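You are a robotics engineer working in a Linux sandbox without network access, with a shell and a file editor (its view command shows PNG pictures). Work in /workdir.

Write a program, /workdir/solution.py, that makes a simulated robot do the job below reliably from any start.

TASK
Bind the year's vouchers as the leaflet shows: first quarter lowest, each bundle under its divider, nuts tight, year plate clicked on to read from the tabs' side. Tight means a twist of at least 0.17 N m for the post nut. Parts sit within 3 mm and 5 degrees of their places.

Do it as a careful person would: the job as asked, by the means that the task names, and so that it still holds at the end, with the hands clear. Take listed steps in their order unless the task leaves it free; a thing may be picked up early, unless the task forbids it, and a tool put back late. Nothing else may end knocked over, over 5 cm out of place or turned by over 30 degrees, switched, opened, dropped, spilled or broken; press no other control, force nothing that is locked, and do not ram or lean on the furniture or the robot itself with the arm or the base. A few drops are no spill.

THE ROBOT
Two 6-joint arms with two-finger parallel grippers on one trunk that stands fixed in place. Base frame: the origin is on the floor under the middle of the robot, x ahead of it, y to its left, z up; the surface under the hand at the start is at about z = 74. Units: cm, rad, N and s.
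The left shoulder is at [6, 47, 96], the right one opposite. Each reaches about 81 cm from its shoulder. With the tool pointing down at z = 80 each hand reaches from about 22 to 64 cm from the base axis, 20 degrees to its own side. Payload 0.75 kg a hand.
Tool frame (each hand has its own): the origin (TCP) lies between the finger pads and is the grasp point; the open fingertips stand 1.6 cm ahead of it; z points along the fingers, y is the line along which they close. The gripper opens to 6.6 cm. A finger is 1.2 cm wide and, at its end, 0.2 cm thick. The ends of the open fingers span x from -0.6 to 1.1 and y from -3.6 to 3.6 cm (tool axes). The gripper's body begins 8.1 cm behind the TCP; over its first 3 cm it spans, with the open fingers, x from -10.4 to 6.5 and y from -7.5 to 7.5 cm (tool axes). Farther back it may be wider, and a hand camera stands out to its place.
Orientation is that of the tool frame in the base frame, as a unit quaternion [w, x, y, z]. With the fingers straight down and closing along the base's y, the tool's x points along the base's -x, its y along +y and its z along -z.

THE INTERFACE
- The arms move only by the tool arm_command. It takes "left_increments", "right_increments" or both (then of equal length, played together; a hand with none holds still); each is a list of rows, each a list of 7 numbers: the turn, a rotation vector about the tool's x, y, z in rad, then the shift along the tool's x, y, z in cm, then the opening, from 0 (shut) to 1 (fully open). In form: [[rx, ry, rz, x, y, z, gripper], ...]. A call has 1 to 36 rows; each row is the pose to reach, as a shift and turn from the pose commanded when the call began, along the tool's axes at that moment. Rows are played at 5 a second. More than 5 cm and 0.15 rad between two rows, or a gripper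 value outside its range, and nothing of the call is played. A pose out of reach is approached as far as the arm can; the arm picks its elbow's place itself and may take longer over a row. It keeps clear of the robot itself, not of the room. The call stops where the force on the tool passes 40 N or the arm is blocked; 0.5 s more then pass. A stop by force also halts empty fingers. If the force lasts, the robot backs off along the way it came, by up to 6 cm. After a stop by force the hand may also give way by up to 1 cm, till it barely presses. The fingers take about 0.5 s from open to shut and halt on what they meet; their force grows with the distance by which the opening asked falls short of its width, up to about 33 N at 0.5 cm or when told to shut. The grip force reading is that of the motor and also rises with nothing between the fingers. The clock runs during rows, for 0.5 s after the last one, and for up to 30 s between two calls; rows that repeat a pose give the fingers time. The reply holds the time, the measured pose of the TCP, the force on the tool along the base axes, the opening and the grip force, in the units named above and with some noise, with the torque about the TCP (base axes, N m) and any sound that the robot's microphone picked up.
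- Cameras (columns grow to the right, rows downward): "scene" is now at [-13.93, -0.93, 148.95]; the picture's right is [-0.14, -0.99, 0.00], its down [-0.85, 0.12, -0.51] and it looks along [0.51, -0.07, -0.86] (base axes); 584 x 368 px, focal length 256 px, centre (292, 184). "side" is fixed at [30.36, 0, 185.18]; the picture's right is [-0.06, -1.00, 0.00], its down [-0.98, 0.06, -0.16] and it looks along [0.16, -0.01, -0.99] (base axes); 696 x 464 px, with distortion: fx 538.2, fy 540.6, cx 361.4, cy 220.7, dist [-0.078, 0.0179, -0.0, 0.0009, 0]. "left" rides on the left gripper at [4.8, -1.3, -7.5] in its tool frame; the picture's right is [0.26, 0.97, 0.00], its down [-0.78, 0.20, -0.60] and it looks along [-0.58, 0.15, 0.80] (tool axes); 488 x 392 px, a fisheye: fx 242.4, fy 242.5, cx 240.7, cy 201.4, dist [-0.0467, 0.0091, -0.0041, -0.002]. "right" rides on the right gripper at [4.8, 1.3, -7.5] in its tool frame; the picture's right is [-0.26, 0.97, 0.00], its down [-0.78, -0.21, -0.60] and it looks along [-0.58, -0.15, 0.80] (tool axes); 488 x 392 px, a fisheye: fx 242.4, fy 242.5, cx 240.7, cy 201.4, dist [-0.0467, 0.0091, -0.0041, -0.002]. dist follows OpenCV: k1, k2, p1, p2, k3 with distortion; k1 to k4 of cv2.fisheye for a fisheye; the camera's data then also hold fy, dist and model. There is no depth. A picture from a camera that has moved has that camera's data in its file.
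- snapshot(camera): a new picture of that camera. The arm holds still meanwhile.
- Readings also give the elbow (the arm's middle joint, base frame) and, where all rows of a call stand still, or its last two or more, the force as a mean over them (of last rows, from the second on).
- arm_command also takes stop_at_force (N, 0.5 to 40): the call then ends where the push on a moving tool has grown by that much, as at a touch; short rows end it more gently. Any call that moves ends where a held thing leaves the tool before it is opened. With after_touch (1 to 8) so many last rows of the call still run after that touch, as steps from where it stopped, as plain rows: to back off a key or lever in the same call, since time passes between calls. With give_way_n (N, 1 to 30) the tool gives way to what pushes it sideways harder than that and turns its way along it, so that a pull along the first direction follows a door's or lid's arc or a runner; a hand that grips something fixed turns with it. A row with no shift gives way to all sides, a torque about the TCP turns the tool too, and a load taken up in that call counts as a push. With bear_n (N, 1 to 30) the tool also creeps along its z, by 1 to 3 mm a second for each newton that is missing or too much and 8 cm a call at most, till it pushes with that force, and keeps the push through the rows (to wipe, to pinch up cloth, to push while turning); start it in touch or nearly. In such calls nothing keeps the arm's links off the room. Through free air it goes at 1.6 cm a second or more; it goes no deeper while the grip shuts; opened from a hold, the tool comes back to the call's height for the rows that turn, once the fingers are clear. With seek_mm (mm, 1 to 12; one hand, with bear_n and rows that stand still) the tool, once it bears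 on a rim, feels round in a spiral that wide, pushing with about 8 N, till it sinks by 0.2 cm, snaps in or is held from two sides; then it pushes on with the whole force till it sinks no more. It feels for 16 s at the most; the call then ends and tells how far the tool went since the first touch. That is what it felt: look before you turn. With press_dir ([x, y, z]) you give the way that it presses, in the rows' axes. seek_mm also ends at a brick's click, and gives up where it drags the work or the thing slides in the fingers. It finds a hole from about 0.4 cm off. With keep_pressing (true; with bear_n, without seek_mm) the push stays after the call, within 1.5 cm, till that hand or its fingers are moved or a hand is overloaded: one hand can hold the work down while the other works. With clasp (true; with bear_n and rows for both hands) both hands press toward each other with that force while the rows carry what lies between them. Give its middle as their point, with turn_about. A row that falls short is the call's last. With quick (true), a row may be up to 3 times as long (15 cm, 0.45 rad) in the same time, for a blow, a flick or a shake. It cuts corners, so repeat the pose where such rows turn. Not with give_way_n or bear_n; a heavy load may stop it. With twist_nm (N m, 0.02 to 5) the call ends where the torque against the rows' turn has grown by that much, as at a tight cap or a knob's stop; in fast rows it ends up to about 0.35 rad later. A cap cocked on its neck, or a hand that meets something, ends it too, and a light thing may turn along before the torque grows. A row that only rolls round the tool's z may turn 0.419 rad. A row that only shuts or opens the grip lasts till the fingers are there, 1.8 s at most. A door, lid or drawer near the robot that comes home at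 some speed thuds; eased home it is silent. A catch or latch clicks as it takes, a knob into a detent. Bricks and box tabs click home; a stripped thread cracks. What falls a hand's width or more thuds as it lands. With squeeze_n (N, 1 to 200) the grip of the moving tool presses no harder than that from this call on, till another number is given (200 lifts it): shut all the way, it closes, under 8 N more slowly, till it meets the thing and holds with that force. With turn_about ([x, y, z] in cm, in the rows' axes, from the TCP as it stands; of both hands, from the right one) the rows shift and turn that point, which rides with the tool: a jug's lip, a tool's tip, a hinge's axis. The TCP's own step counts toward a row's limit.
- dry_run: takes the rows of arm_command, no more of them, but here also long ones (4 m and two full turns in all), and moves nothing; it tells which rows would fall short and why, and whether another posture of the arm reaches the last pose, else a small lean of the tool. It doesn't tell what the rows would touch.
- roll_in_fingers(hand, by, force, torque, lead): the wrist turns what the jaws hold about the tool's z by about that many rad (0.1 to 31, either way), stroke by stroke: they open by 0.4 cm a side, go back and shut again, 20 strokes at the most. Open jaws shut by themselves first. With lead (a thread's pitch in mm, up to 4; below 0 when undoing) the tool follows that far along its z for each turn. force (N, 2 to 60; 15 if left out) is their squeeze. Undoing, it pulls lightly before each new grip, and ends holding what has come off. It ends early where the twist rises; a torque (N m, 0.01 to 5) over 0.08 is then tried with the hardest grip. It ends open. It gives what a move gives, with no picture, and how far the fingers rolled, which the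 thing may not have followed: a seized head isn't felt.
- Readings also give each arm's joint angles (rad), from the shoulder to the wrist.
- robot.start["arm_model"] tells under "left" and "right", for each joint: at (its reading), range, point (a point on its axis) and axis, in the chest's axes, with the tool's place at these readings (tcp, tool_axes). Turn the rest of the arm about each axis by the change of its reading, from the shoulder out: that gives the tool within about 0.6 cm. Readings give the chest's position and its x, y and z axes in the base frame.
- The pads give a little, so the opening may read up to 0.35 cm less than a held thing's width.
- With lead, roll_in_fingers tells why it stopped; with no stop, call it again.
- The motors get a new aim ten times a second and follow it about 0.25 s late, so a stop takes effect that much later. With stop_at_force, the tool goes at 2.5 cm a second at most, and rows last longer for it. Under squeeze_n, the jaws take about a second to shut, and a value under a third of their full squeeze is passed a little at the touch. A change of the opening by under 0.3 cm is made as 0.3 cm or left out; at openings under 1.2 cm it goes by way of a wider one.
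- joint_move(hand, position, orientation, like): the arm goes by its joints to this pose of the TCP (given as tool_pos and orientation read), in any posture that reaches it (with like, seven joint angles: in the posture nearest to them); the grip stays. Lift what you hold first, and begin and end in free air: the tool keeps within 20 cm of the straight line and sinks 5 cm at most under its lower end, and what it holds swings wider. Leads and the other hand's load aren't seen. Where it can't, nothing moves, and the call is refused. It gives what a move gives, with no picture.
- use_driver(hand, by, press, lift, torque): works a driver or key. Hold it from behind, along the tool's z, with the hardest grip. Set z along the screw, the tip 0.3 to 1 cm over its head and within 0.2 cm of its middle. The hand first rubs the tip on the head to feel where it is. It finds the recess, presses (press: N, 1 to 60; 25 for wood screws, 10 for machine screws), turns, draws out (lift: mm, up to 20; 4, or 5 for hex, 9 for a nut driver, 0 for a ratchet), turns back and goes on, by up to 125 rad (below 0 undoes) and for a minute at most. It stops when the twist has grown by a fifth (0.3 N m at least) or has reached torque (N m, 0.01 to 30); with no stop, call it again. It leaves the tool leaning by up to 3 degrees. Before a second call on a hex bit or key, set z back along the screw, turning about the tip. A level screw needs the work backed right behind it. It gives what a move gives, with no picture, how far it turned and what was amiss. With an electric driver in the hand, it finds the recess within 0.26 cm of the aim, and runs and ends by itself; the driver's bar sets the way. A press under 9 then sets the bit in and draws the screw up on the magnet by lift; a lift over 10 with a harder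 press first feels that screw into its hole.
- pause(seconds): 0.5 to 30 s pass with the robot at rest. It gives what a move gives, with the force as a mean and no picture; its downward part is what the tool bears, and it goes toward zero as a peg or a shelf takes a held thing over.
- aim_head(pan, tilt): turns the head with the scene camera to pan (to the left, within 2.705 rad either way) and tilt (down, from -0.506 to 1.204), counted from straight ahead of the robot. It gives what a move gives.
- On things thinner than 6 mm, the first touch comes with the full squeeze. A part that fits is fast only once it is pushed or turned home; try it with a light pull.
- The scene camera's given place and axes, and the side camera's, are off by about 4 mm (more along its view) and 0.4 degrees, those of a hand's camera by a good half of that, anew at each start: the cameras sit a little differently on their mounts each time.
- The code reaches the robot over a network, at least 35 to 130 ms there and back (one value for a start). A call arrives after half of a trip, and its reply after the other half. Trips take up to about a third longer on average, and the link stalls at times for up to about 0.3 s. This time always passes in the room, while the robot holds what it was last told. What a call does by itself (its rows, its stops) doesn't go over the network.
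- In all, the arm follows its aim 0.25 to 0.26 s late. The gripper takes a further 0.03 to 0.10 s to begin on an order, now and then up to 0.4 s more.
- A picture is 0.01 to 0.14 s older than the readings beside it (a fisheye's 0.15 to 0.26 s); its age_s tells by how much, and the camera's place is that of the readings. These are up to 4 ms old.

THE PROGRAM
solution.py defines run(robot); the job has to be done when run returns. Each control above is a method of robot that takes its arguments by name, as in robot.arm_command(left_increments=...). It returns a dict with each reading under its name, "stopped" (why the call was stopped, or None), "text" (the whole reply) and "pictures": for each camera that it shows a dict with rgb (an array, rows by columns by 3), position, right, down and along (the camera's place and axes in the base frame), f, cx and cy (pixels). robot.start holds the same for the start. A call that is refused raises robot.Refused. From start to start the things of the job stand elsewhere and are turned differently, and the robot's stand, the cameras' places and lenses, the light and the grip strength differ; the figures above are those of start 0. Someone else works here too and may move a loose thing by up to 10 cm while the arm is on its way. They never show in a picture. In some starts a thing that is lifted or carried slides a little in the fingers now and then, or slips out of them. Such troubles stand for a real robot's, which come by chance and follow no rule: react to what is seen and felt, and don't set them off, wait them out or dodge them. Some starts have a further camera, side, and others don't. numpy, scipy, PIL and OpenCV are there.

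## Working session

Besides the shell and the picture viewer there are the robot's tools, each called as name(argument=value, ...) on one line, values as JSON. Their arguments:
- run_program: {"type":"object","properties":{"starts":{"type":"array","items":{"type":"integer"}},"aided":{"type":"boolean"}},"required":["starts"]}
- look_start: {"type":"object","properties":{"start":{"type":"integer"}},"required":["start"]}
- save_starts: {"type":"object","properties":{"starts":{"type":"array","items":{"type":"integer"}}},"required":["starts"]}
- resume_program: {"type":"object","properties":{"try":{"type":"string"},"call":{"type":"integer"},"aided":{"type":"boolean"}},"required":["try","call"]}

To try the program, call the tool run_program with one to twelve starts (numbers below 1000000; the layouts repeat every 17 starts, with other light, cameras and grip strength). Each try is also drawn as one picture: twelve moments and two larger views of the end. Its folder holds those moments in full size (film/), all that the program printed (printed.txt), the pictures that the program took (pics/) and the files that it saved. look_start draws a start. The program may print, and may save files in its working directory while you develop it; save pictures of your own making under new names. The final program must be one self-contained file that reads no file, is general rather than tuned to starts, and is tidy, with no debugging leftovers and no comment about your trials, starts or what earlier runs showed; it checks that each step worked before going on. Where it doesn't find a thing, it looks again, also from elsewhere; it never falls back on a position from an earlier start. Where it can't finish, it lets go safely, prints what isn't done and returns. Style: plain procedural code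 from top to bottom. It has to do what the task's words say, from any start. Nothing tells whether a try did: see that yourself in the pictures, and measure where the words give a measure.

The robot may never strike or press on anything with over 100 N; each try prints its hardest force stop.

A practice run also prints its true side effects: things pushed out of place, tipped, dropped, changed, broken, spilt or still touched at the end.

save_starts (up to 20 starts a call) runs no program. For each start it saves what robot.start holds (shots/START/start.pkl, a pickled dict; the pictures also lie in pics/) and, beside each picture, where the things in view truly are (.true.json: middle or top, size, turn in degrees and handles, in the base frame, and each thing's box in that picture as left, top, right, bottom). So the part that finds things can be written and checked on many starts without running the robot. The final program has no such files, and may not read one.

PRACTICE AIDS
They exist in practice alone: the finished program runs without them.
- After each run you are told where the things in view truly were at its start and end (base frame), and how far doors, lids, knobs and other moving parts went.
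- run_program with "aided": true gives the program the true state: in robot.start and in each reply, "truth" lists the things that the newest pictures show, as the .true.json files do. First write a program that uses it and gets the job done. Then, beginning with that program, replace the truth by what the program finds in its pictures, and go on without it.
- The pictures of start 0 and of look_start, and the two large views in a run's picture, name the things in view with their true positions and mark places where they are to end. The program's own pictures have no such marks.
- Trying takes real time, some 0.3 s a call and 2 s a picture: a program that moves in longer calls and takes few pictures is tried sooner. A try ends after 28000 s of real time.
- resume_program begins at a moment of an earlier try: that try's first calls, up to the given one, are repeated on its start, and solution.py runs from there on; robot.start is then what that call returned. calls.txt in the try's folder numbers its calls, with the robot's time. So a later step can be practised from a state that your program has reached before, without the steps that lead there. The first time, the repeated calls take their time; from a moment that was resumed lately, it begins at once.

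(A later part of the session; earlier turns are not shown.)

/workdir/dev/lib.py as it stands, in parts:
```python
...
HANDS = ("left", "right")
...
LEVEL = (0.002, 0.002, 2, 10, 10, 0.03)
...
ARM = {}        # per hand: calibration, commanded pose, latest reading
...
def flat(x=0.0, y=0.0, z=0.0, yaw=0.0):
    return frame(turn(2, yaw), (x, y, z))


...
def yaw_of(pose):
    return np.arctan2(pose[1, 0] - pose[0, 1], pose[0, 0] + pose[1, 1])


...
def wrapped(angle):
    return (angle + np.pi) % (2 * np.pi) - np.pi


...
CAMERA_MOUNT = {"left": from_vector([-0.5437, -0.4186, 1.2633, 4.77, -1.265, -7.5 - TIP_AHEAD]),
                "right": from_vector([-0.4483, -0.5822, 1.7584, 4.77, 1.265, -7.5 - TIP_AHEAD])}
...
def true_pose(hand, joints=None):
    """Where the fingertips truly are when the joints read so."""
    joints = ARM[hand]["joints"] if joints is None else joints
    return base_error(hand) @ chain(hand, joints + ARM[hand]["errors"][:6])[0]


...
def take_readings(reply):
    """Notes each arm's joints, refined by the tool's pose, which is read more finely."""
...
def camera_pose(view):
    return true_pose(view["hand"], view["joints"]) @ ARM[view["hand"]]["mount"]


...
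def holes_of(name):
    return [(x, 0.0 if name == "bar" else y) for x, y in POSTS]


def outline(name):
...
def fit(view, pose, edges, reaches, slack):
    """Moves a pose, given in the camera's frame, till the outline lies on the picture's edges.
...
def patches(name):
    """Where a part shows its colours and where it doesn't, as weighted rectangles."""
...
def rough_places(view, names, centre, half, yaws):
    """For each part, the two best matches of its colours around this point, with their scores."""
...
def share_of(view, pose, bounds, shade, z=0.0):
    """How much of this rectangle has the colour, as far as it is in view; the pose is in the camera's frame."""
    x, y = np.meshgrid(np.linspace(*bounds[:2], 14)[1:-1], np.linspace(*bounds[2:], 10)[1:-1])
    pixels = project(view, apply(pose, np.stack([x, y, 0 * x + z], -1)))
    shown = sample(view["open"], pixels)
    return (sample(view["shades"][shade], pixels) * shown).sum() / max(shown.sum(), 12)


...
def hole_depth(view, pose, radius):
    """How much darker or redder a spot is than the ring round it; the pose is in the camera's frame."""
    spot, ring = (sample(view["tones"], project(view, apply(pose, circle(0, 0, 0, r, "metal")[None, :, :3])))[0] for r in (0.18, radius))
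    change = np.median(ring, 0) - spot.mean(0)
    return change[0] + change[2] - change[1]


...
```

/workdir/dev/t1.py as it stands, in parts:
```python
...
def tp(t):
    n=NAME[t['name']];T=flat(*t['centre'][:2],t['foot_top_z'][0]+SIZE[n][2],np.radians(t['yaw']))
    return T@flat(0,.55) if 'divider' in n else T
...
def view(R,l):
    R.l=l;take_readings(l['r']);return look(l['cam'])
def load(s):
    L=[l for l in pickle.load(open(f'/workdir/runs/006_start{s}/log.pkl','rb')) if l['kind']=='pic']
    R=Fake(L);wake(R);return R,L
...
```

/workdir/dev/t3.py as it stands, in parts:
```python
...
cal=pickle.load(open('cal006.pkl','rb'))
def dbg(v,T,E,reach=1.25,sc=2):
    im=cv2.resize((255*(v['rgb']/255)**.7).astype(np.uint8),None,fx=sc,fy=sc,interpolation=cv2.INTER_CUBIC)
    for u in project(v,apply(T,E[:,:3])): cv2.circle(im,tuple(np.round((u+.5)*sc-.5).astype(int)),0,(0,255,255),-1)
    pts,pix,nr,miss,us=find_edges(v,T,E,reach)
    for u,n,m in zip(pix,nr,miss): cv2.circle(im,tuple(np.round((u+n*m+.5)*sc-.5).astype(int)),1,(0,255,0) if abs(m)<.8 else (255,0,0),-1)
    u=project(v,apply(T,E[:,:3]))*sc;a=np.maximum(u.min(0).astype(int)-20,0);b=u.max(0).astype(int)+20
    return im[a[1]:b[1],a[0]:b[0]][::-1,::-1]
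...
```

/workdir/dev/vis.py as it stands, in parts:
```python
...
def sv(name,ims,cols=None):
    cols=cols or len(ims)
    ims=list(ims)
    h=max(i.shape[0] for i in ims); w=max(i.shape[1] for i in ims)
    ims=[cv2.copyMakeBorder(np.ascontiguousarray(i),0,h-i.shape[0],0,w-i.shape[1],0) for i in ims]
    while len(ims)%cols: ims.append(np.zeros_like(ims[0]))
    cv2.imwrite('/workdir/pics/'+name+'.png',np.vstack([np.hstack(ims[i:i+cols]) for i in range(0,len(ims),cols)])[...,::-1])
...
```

View /workdir/pics/a.png

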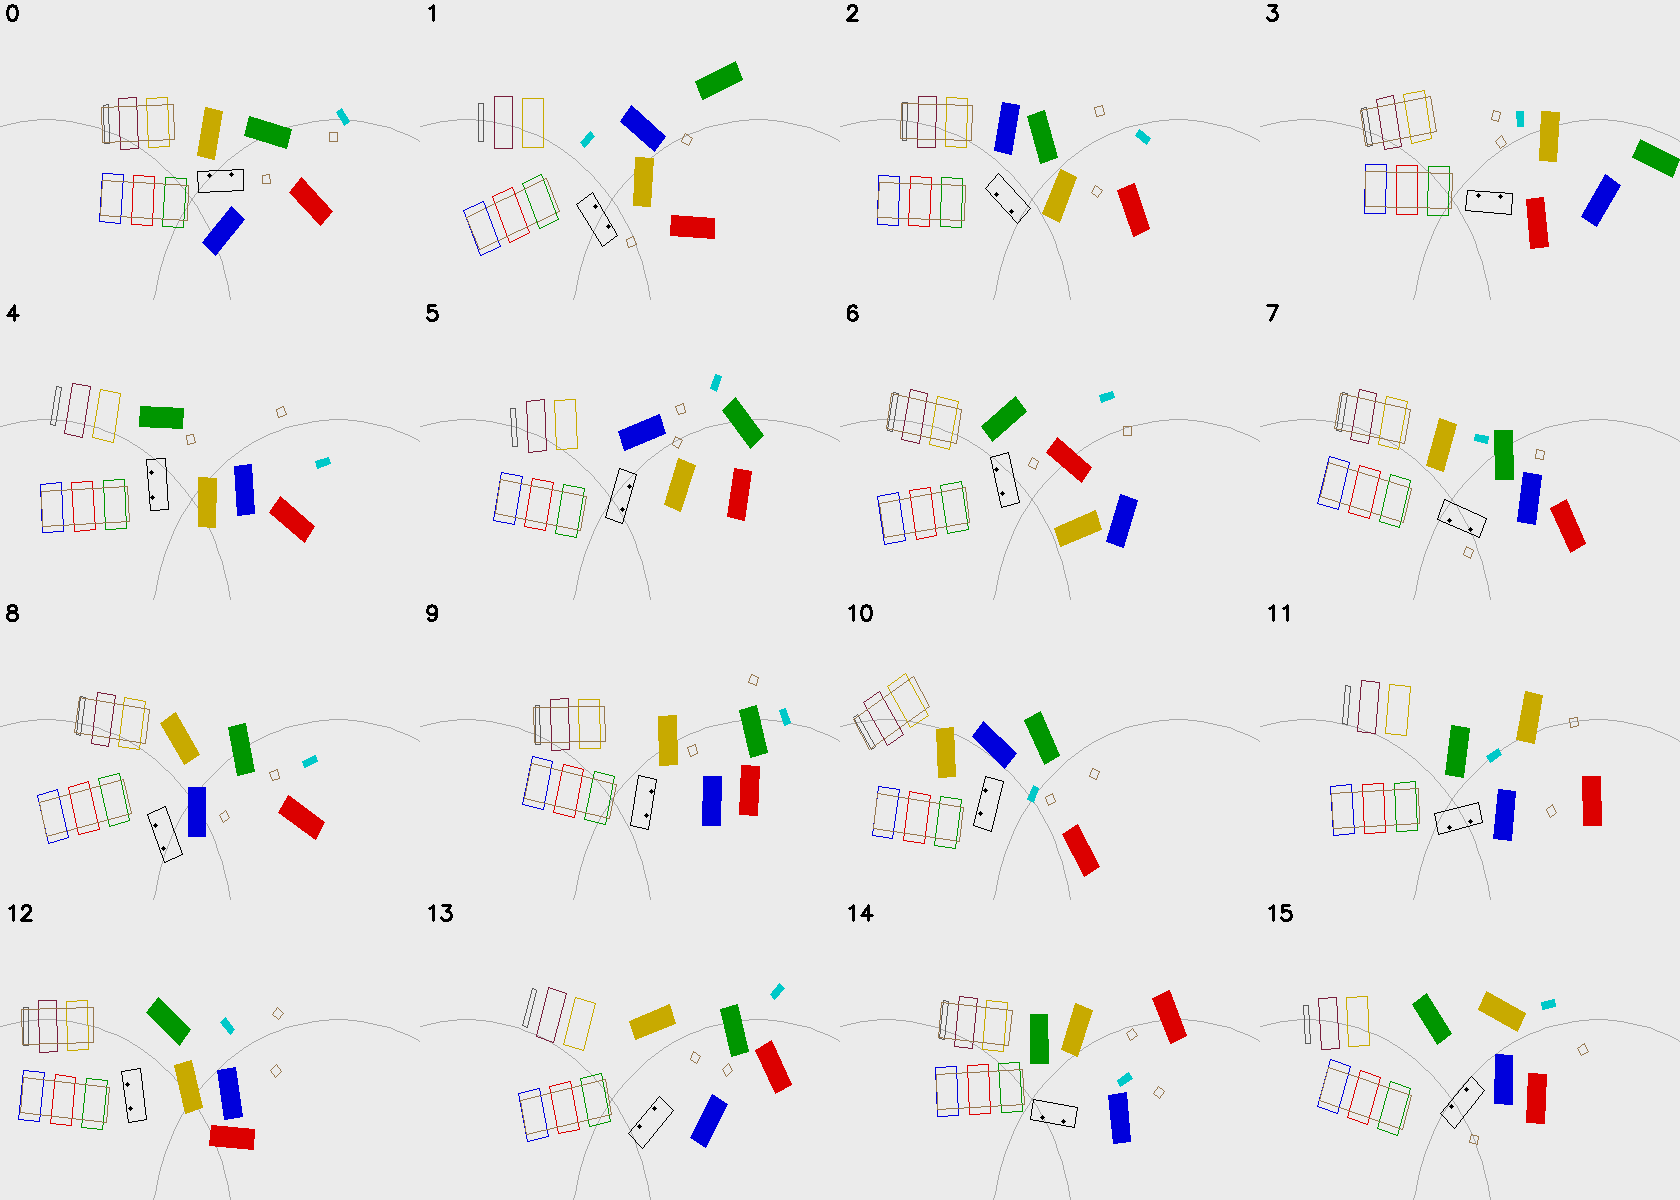

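```bash
cd /workdir/dev; cat t3.py; cat > b1.py <<'E'
from t1 import *
ims=[]
for s in (0,18,36,54,72,90):
    R,L=load(s)
    best=[]
    for l in L:
        t=next((t for t in l['r'].get('truth',[]) if t['name']=='clamp bar'),None)
        if t is None or l['cam'] not in HANDS: continue
        take_readings(l['r']);d=norm((true_pose(l['cam'])@CAMERA_MOUNT[l['cam']])[:3,3]-t['centre'])
        best.append((d,l,t))
    d,l,t=min(best,key=lambda b:b[0]);print(s,d,t['centre'],t['size'],t['yaw'],t['foot_top_z'])
    for l2 in L[:7]:
        if l2['cam']==l['cam']: view(R,l2)
    v=view(R,l)
    ims.append(np.ascontiguousarray((255*(v['rgb']/255)**.7).astype(np.uint8)[::-1,::-1]))
sv('a',ims,3)
E
python3 b1.py
```

```text
from t1 import *
cal=pickle.load(open('cal006.pkl','rb'))
def dbg(v,T,E,reach=1.25,sc=2):
    im=cv2.resize((255*(v['rgb']/255)**.7).astype(np.uint8),None,fx=sc,fy=sc,interpolation=cv2.INTER_CUBIC)
    for u in project(v,apply(T,E[:,:3])): cv2.circle(im,tuple(np.round((u+.5)*sc-.5).astype(int)),0,(0,255,255),-1)
    pts,pix,nr,miss,us=find_edges(v,T,E,reach)
    for u,n,m in zip(pix,nr,miss): cv2.circle(im,tuple(np.round((u+n*m+.5)*sc-.5).astype(int)),1,(0,255,0) if abs(m)<.8 else (255,0,0),-1)
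    u=project(v,apply(T,E[:,:3]))*sc;a=np.maximum(u.min(0).astype(int)-20,0);b=u.max(0).astype(int)+20
    return im[a[1]:b[1],a[0]:b[0]][::-1,::-1]
if __name__=='__main__':
  ims=[]
  for s in (0,18,36,54,72,90):
    R,L=load(s);ARM.update(pickle.loads(cal[s][0]))
    for l in L:
        if l['tag']=='obj' and l['thing']['size'][0]>10:
            n=NAME[l['thing']['name']];v=view(R,l);P=tp(l['thing']);x=search(v,[n],P[:2,3],5).get(n)
            if x is None or (apart(seen_pose(x),P)[1]>.1 and n!='bar'):
                sc,g=rough_places(v,[n],(*P[:2,3],P[2,3]),5,np.radians(np.arange(0,360,10)))[n][0]
                f=x or fit(v,inv(camera_pose(v))@g,outline(n),(10,6,4,3,2.5,1.5,1.25),LEVEL)
                print(s,n,x is None,'%.2f seen %.2f found %.2f'%(sc,f['seen'],f['found']),np.array(apart(camera_pose(v)@f['pose'],P)),np.array([share_of(v,f['pose'],b,sh) for *b,sh,w in patches(n)]),right_way_round(v,n,f['pose']) is None)
                ims.append(dbg(v,f['pose'],outline(n)))
  sv('a',ims[:9],3)
0 13.303734222703197 [64.5, 27.7, 75.4] [11.0, 1.6, 0.5] -178.0 [75.2, 75.7]
18 15.741969906475434 [65.0, 42.2, 75.4] [11.0, 1.6, 0.5] 180.0 [75.2, 75.7]
36 14.878845796569836 [65.3, 41.1, 75.4] [11.0, 1.6, 0.5] 179.0 [75.2, 75.7]
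54 14.653493703223205 [63.7, 27.5, 75.4] [11.0, 1.6, 0.5] -170.0 [75.2, 75.7]
72 15.915707303439667 [69.8, 44.1, 75.4] [11.0, 1.6, 0.5] 170.0 [75.2, 75.7]
90 16.8518087383112 [63.6, 31.7, 75.4] [11.0, 1.6, 0.5] -177.0 [75.2, 75.7]
```

View /workdir/pics/a.png

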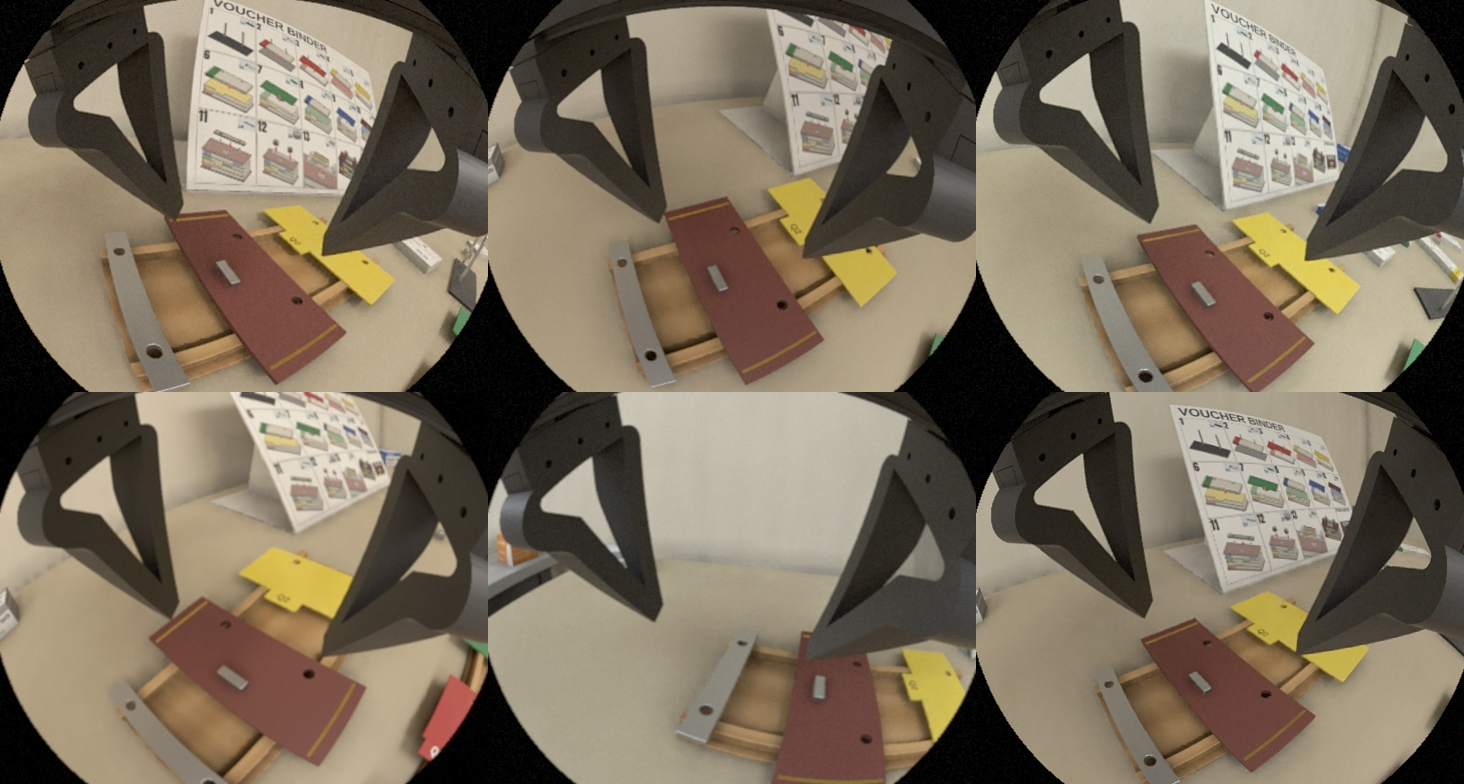

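```bash
cd /workdir/dev; cat > b2.py <<'E'
from t3 import *
orig=lib.outline
def mk(depth):
    def o(name):
        E=orig(name)
        if name=='bar': E[32:,9]=depth
        return E
    return o
ims=[]
for s in (0,18,36,54,72,90):
    R,L=load(s);ARM.update(pickle.loads(cal[s][0]))
    for l in L:
        t=next((t for t in l['r'].get('truth',[]) if t['name']=='clamp bar'),None)
        if t is None or l['cam'] not in HANDS: continue
        v=view(R,l);P=tp(t);d=norm(camera_pose(v)[:3,3]-P[:3,3])
        if d>25: continue
        sc,g=rough_places(v,['bar'],(*P[:2,3],P[2,3]),5,np.radians(np.arange(0,360,10)))['bar'][0]
        out='%d d%.0f sc%.2f'%(s,d,sc)
        for depth in (.5,0):
            lib.outline=mk(depth)
            f=fit(v,inv(camera_pose(v))@g,lib.outline('bar'),(10,6,4,3,2.5,2.5,1.5,1.25),LEVEL);Q=camera_pose(v)@f['pose']
            out+=' | seen %.2f found %.2f %s %.1f'%(f['seen'],f['found'],(Q-P)[:3,3],np.degrees(wrapped(2*yaw_of(inv(P)@Q))/2))
        print(out,np.array([hole_depth(v,f['pose']@flat(x,y),.65) for x,y in holes_of('bar')]),round(share_of(v,f['pose'],patches('bar')[0][:4],'metal'),2))
        ims.append(dbg(v,f['pose'],lib.outline('bar'),sc=3))
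sv('a',ims[:10],5)
E
python3 b2.py
```

```text
0 d19 sc0.33 | seen 0.42 found 1.00 [-0.34  0.65 -0.01] 0.0 | seen 0.42 found 1.00 [-0.34  0.64 -0.  ] 0.1 [0.03 1.2 ] 0.87
0 d19 sc0.45 | seen 0.52 found 0.86 [-0.42  0.62 -0.01] -0.2 | seen 0.52 found 0.84 [-0.43  0.62 -0.01] -0.1 [0.  1.1] 0.85
0 d19 sc0.61 | seen 0.64 found 0.76 [-0.34  0.64 -0.  ] -0.1 | seen 0.64 found 0.76 [-0.34  0.64 -0.  ] -0.1 [1.19 1.1 ] 0.88
0 d23 sc0.75 | seen 1.00 found 0.97 [-0.38  0.66  0.01] -0.1 | seen 1.00 found 0.97 [-0.42  0.65  0.01] -0.1 [1.34 0.73] 0.8
0 d21 sc0.85 | seen 0.94 found 0.90 [-0.34  0.61  0.  ] 0.0 | seen 0.94 found 0.87 [-0.39  0.6   0.02] 0.0 [1.35 1.02] 0.91
0 d20 sc0.86 | seen 0.95 found 0.87 [-0.33  0.61  0.  ] -0.1 | seen 0.95 found 0.83 [-0.4   0.61  0.01] -0.1 [1.45 1.22] 0.9
0 d14 sc0.89 | seen 0.95 found 0.99 [-0.4   0.59 -0.  ] -0.2 | seen 0.98 found 1.00 [-0.43  0.61  0.03] -0.2 [1.82 1.26] 0.92
0 d19 sc0.70 | seen 0.89 found 0.92 [-0.33  0.58  0.01] 0.0 | seen 0.86 found 0.91 [-0.37  0.57  0.02] 0.0 [1.27 1.46] 0.91
0 d16 sc0.88 | seen 1.00 found 0.78 [-0.42  0.56  0.03] -0.2 | seen 1.00 found 0.98 [-0.43  0.57  0.04] -0.2 [1.41 1.35] 0.92
0 d17 sc0.84 | seen 1.00 found 0.94 [-0.38  0.57  0.02] -0.2 | seen 1.00 found 0.98 [-0.39  0.57  0.02] -0.2 [1.61 1.05] 0.91
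18 d21 sc0.88 | seen 0.84 found 0.98 [0.27 1.02 0.01] 0.4 | seen 0.83 found 0.98 [0.28 1.02 0.01] 0.4 [1.31 1.19] 0.95
18 d22 sc0.92 | seen 0.98 found 0.96 [ 0.31  1.03 -0.  ] 0.4 | seen 0.96 found 0.95 [0.26 1.02 0.01] 0.3 [1.21 0.72] 0.92
18 d18 sc1.07 | seen 0.99 found 0.95 [ 0.2   1.   -0.01] 0.6 | seen 0.99 found 0.94 [ 0.2  1.  -0. ] 0.5 [2.39 1.12] 0.97
18 d18 sc0.99 | seen 0.90 found 0.57 [ 0.22  0.99 -0.01] 0.5 | seen 0.89 found 0.93 [0.2  0.96 0.  ] 0.4 [2.11 1.12] 0.97
18 d19 sc0.88 | seen 0.77 found 0.92 [0.22 0.97 0.  ] 0.4 | seen 0.77 found 0.97 [0.2  0.96 0.01] 0.4 [1.72 0.94] 0.98
18 d16 sc1.07 | seen 1.00 found 0.94 [ 0.28  1.02 -0.02] 0.5 | seen 1.00 found 0.95 [0.26 1.   0.02] 0.5 [1.16 2.39] 0.96
18 d18 sc1.06 | seen 1.00 found 0.89 [ 0.21  0.96 -0.01] 0.5 | seen 1.00 found 0.97 [0.19 0.98 0.02] 0.4 [2.11 0.97] 0.96
18 d17 sc0.93 | seen 0.98 found 0.63 [0.25 0.99 0.01] 0.6 | seen 0.98 found 0.92 [ 0.24  0.89 -0.01] 0.6 [2.47 1.34] 0.96
36 d18 sc0.45 | seen 1.00 found 0.30 [ 5.01 -2.24 -0.01] 52.9 | seen 1.00 found 0.27 [ 3.36 -4.3   0.01] 54.1 [-0.33 -0.14] 0.37
36 d17 sc0.30 | seen 0.36 found 1.00 [-0.68  0.5  -0.  ] 0.4 | seen 0.36 found 1.00 [-0.68  0.5  -0.  ] 0.4 [0.   1.08] 0.98
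36 d19 sc0.47 | seen 0.64 found 0.56 [ 1.56  0.46 -0.  ] 0.2 | seen 0.63 found 0.57 [ 1.56  0.46 -0.  ] 0.3 [-0.   -0.01] 0.68
36 d25 sc0.19 | seen 0.62 found 0.24 [-6.2   0.56 -0.  ] -1.1 | seen 0.54 found 0.27 [-5.07  0.52  0.  ] 0.2 [-0.    0.02] 0.37
36 d24 sc0.00 | seen 0.00 found 0.00 [-5. -5.  0.] 1.0 | seen 0.00 found 0.00 [-5. -5.  0.] 1.0 [0. 0.] 0.0
36 d23 sc0.00 | seen 0.00 found 0.00 [-0.15 -6.4  -0.  ] 51.0 | seen 0.00 found 0.00 [-0.15 -6.4  -0.  ] 51.0 [-0.05  0.  ] 0.0
36 d22 sc0.94 | seen 1.00 found 0.93 [-0.77  0.4  -0.02] 0.2 | seen 1.00 found 0.90 [-0.72  0.41 -0.02] 0.2 [1.04 0.82] 0.93
36 d21 sc0.91 | seen 1.00 found 0.86 [-0.76  0.42  0.  ] 0.2 | seen 1.00 found 0.92 [-0.79  0.41  0.01] 0.2 [1.36 1.11] 0.94
36 d19 sc0.89 | seen 0.74 found 0.59 [-0.56  0.45  0.01] -1.2 | seen 0.75 found 0.93 [-0.58  0.33  0.02] 0.5 [1.25 1.66] 0.95
36 d15 sc0.80 | seen 0.89 found 0.96 [-0.72  0.46 -0.02] 0.4 | seen 0.89 found 0.96 [-0.73  0.48  0.01] 0.3 [2.27 1.15] 0.96
36 d18 sc0.87 | seen 1.00 found 0.91 [-0.71  0.43 -0.03] 0.4 | seen 1.00 found 0.98 [-0.75  0.44 -0.02] 0.4 [1.6 1. ] 0.96
36 d18 sc0.87 | seen 1.00 found 0.89 [-0.72  0.41  0.  ] 0.5 | seen 1.00 found 0.95 [-0.72  0.41  0.  ] 0.4 [1.33 0.95] 0.96
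54 d22 sc0.00 | seen 0.00 found 0.00 [-4.53 -3.67  0.  ] -30.0 | seen 0.00 found 0.00 [-4.53 -3.67  0.  ] -30.0 [0. 0.] 0.0
54 d24 sc0.00 | seen 0.00 found 0.00 [-4.22 -3.79 -0.  ] -30.0 | seen 0.00 found 0.00 [-4.22 -3.79 -0.  ] -30.0 [0. 0.] 0.0
54 d17 sc0.11 | seen 0.82 found 0.10 [ 2.39 -2.78 -0.  ] 54.3 | seen 0.88 found 0.18 [ 2.34 -2.94 -0.  ] 50.2 [0.27 0.3 ] 0.12
54 d20 sc0.24 | seen 0.97 found 0.34 [ 6.76  1.8  -0.  ] 0.7 | seen 0.98 found 0.34 [6.78 1.8  0.  ] 0.6 [0.   0.85] 0.21
54 d21 sc0.36 | seen 0.89 found 0.54 [2.27 0.88 0.  ] 0.2 | seen 0.89 found 0.54 [2.26 0.88 0.  ] 0.2 [-0.   -0.01] 0.41
54 d22 sc0.57 | seen 0.94 found 0.92 [-0.1   0.51  0.01] 0.3 | seen 0.93 found 0.93 [-0.15  0.49  0.02] 0.3 [0.77 0.48] 0.62
54 d22 sc0.54 | seen 0.72 found 0.57 [-0.09  0.4  -0.  ] 0.2 | seen 0.71 found 0.89 [-0.1   0.38  0.01] 0.1 [0.69 1.01] 0.68
54 d22 sc0.27 | seen 0.60 found 0.39 [-2.22  0.03 -0.01] 0.1 | seen 0.58 found 0.56 [-2.27 -0.01  0.01] 0.3 [0.21 0.  ] 0.46
54 d20 sc0.11 | seen 0.58 found 0.21 [-5.32 -0.51 -0.  ] -0.3 | seen 0.46 found 0.21 [-3.57 -0.2   0.  ] 1.8 [ 0.03 -0.02] 0.21
54 d24 sc0.03 | seen 0.00 found 0.00 [-6.5   1.25  0.  ] 20.0 | seen 0.00 found 0.00 [-6.5   1.25  0.  ] 20.0 [ 0.   -0.01] 0.05
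54 d22 sc0.65 | seen 1.00 found 0.83 [-0.01  0.44  0.01] 0.1 | seen 1.00 found 0.89 [-0.15  0.4   0.02] 0.1 [0.59 1.01] 0.69
54 d18 sc0.75 | seen 1.00 found 0.87 [-0.09  0.5  -0.02] 0.1 | seen 1.00 found 0.93 [-0.16  0.45  0.02] 0.0 [0.97 1.4 ] 0.81
54 d18 sc0.57 | seen 0.67 found 0.72 [-0.07  0.44 -0.01] -0.1 | seen 0.64 found 0.84 [-0.15  0.43 -0.  ] -0.1 [0.   1.25] 0.83
54 d15 sc0.66 | seen 0.00 found 0.00 [0.93 0.5  0.  ] 0.0 | seen 0.84 found 0.60 [ 0.69  0.61 -0.  ] 0.1 [-0.02 -0.02] 0.82
54 d17 sc0.68 | seen 1.00 found 0.90 [-0.12  0.39 -0.03] 0.0 | seen 1.00 found 0.81 [-0.14  0.41 -0.01] -0.1 [1.23 0.92] 0.72
54 d16 sc0.86 | seen 1.00 found 0.95 [-0.18  0.46  0.03] -0.1 | seen 1.00 found 0.92 [-0.19  0.46  0.03] -0.1 [0.83 2.25] 0.92
72 d23 sc0.83 | seen 0.91 found 0.88 [ 0.55  0.08 -0.  ] -0.3 | seen 0.89 found 0.91 [0.44 0.09 0.  ] -0.3 [0.91 0.53] 0.92
72 d17 sc0.10 | seen 0.69 found 0.16 [ 1.6  -3.87 -0.  ] 54.3 | seen 0.73 found 0.20 [ 1.5  -3.84  0.01] 52.8 [0.15 0.44] 0.1
72 d18 sc0.22 | seen 0.76 found 0.22 [ 3.18 -2.16 -0.  ] 55.3 | seen 0.74 found 0.22 [ 3.15 -2.15  0.  ] 55.4 [0.   0.01] 0.25
72 d18 sc0.89 | seen 1.00 found 0.78 [ 0.54  0.12 -0.03] 0.1 | seen 1.00 found 0.89 [0.43 0.1  0.01] 0.0 [1.68 1.04] 0.97
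72 d23 sc0.90 | seen 0.98 found 0.88 [0.51 0.04 0.  ] 0.0 | seen 0.98 found 0.88 [ 0.53  0.05 -0.  ] 0.1 [0.56 0.69] 0.96
72 d21 sc0.72 | seen 0.70 found 0.96 [ 0.48 -0.01  0.  ] 0.3 | seen 0.69 found 0.95 [ 0.48 -0.01  0.  ] 0.3 [0.03 0.41] 0.95
72 d23 sc0.90 | seen 1.00 found 0.84 [ 0.51  0.02 -0.  ] -0.0 | seen 1.00 found 0.83 [ 0.54  0.02 -0.  ] -0.0 [0.74 0.6 ] 0.93
72 d17 sc0.90 | seen 1.00 found 0.76 [0.45 0.02 0.01] -0.2 | seen 1.00 found 0.84 [0.46 0.03 0.  ] -0.1 [1.35 0.84] 0.95
72 d15 sc0.89 | seen 1.00 found 0.52 [ 0.46  0.1  -0.01] 0.7 | seen 1.00 found 0.86 [0.44 0.04 0.03] -0.1 [1.35 0.88] 0.95
90 d23 sc0.00 | seen 0.00 found 0.00 [-5. -5.  0.] -3.0 | seen 0.00 found 0.00 [-5. -5.  0.] -3.0 [ 0.03 -0.04] 0.0
90 d22 sc0.00 | seen 0.00 found 0.00 [-5. -5.  0.] -3.0 | seen 0.00 found 0.00 [-5. -5.  0.] -3.0 [0. 0.] 0.0
90 d23 sc0.00 | seen 0.00 found 0.00 [-5. -5.  0.] -3.0 | seen 0.00 found 0.00 [-5. -5.  0.] -3.0 [0. 0.] 0.0
90 d24 sc0.90 | seen 0.93 found 0.93 [0.14 0.62 0.01] -0.4 | seen 0.91 found 0.93 [0.07 0.61 0.01] -0.5 [1.35 0.92] 0.93
90 d21 sc0.68 | seen 0.64 found 0.99 [0.17 0.78 0.  ] -0.2 | seen 0.64 found 0.99 [0.17 0.78 0.  ] -0.2 [1.33 1.12] 0.96
90 d17 sc0.15 | seen 0.63 found 0.16 [ 3.43 -1.17 -0.  ] 54.3 | seen 0.61 found 0.23 [ 3.37 -1.14 -0.  ] 52.6 [-0.02  0.14] 0.19
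90 d21 sc0.00 | seen 0.00 found 0.00 [-4.44 -0.63 -0.  ] 47.0 | seen 0.00 found 0.00 [-4.44 -0.63 -0.  ] 47.0 [0.   0.03] 0.0
90 d24 sc0.40 | seen 0.61 found 0.38 [-2.42  0.24 -0.  ] -0.1 | seen 0.83 found 0.32 [-4.92  0.14  0.  ] -0.5 [0.01 0.01] 0.48
90 d24 sc0.08 | seen 0.00 found 0.00 [-5.66 -0.19 -0.  ] 27.0 | seen 0.00 found 0.00 [-5.66 -0.19 -0.  ] 27.0 [ 0.   -0.02] 0.25
90 d17 sc0.87 | seen 0.93 found 0.92 [0.05 0.57 0.01] -0.1 | seen 0.93 found 0.92 [0.05 0.57 0.01] -0.1 [1.73 1.16] 0.96
90 d21 sc0.76 | seen 0.73 found 0.93 [0.01 0.49 0.  ] -0.2 | seen 0.70 found 0.94 [0.01 0.49 0.  ] -0.2 [0.09 1.25] 0.97
90 d18 sc0.94 | seen 1.00 found 0.51 [0.04 0.68 0.  ] 1.3 | seen 1.00 found 0.86 [0.02 0.57 0.02] -0.2 [1.54 1.21] 0.96
90 d20 sc0.73 | seen 0.92 found 0.55 [2.36 0.61 0.  ] -0.4 | seen 0.92 found 0.54 [2.36 0.61 0.  ] -0.4 [-0.01 -0.02] 0.78
90 d17 sc0.93 | seen 1.00 found 0.59 [-0.02  0.53 -0.01] -0.2 | seen 1.00 found 0.92 [-0.05  0.52  0.01] -0.2 [1.17 1.97] 0.96
90 d17 sc0.95 | seen 1.00 found 0.66 [-0.05  0.51  0.01] 0.5 | seen 1.00 found 0.96 [-0.04  0.44  0.01] -0.2 [2.58 1.31] 0.95
```

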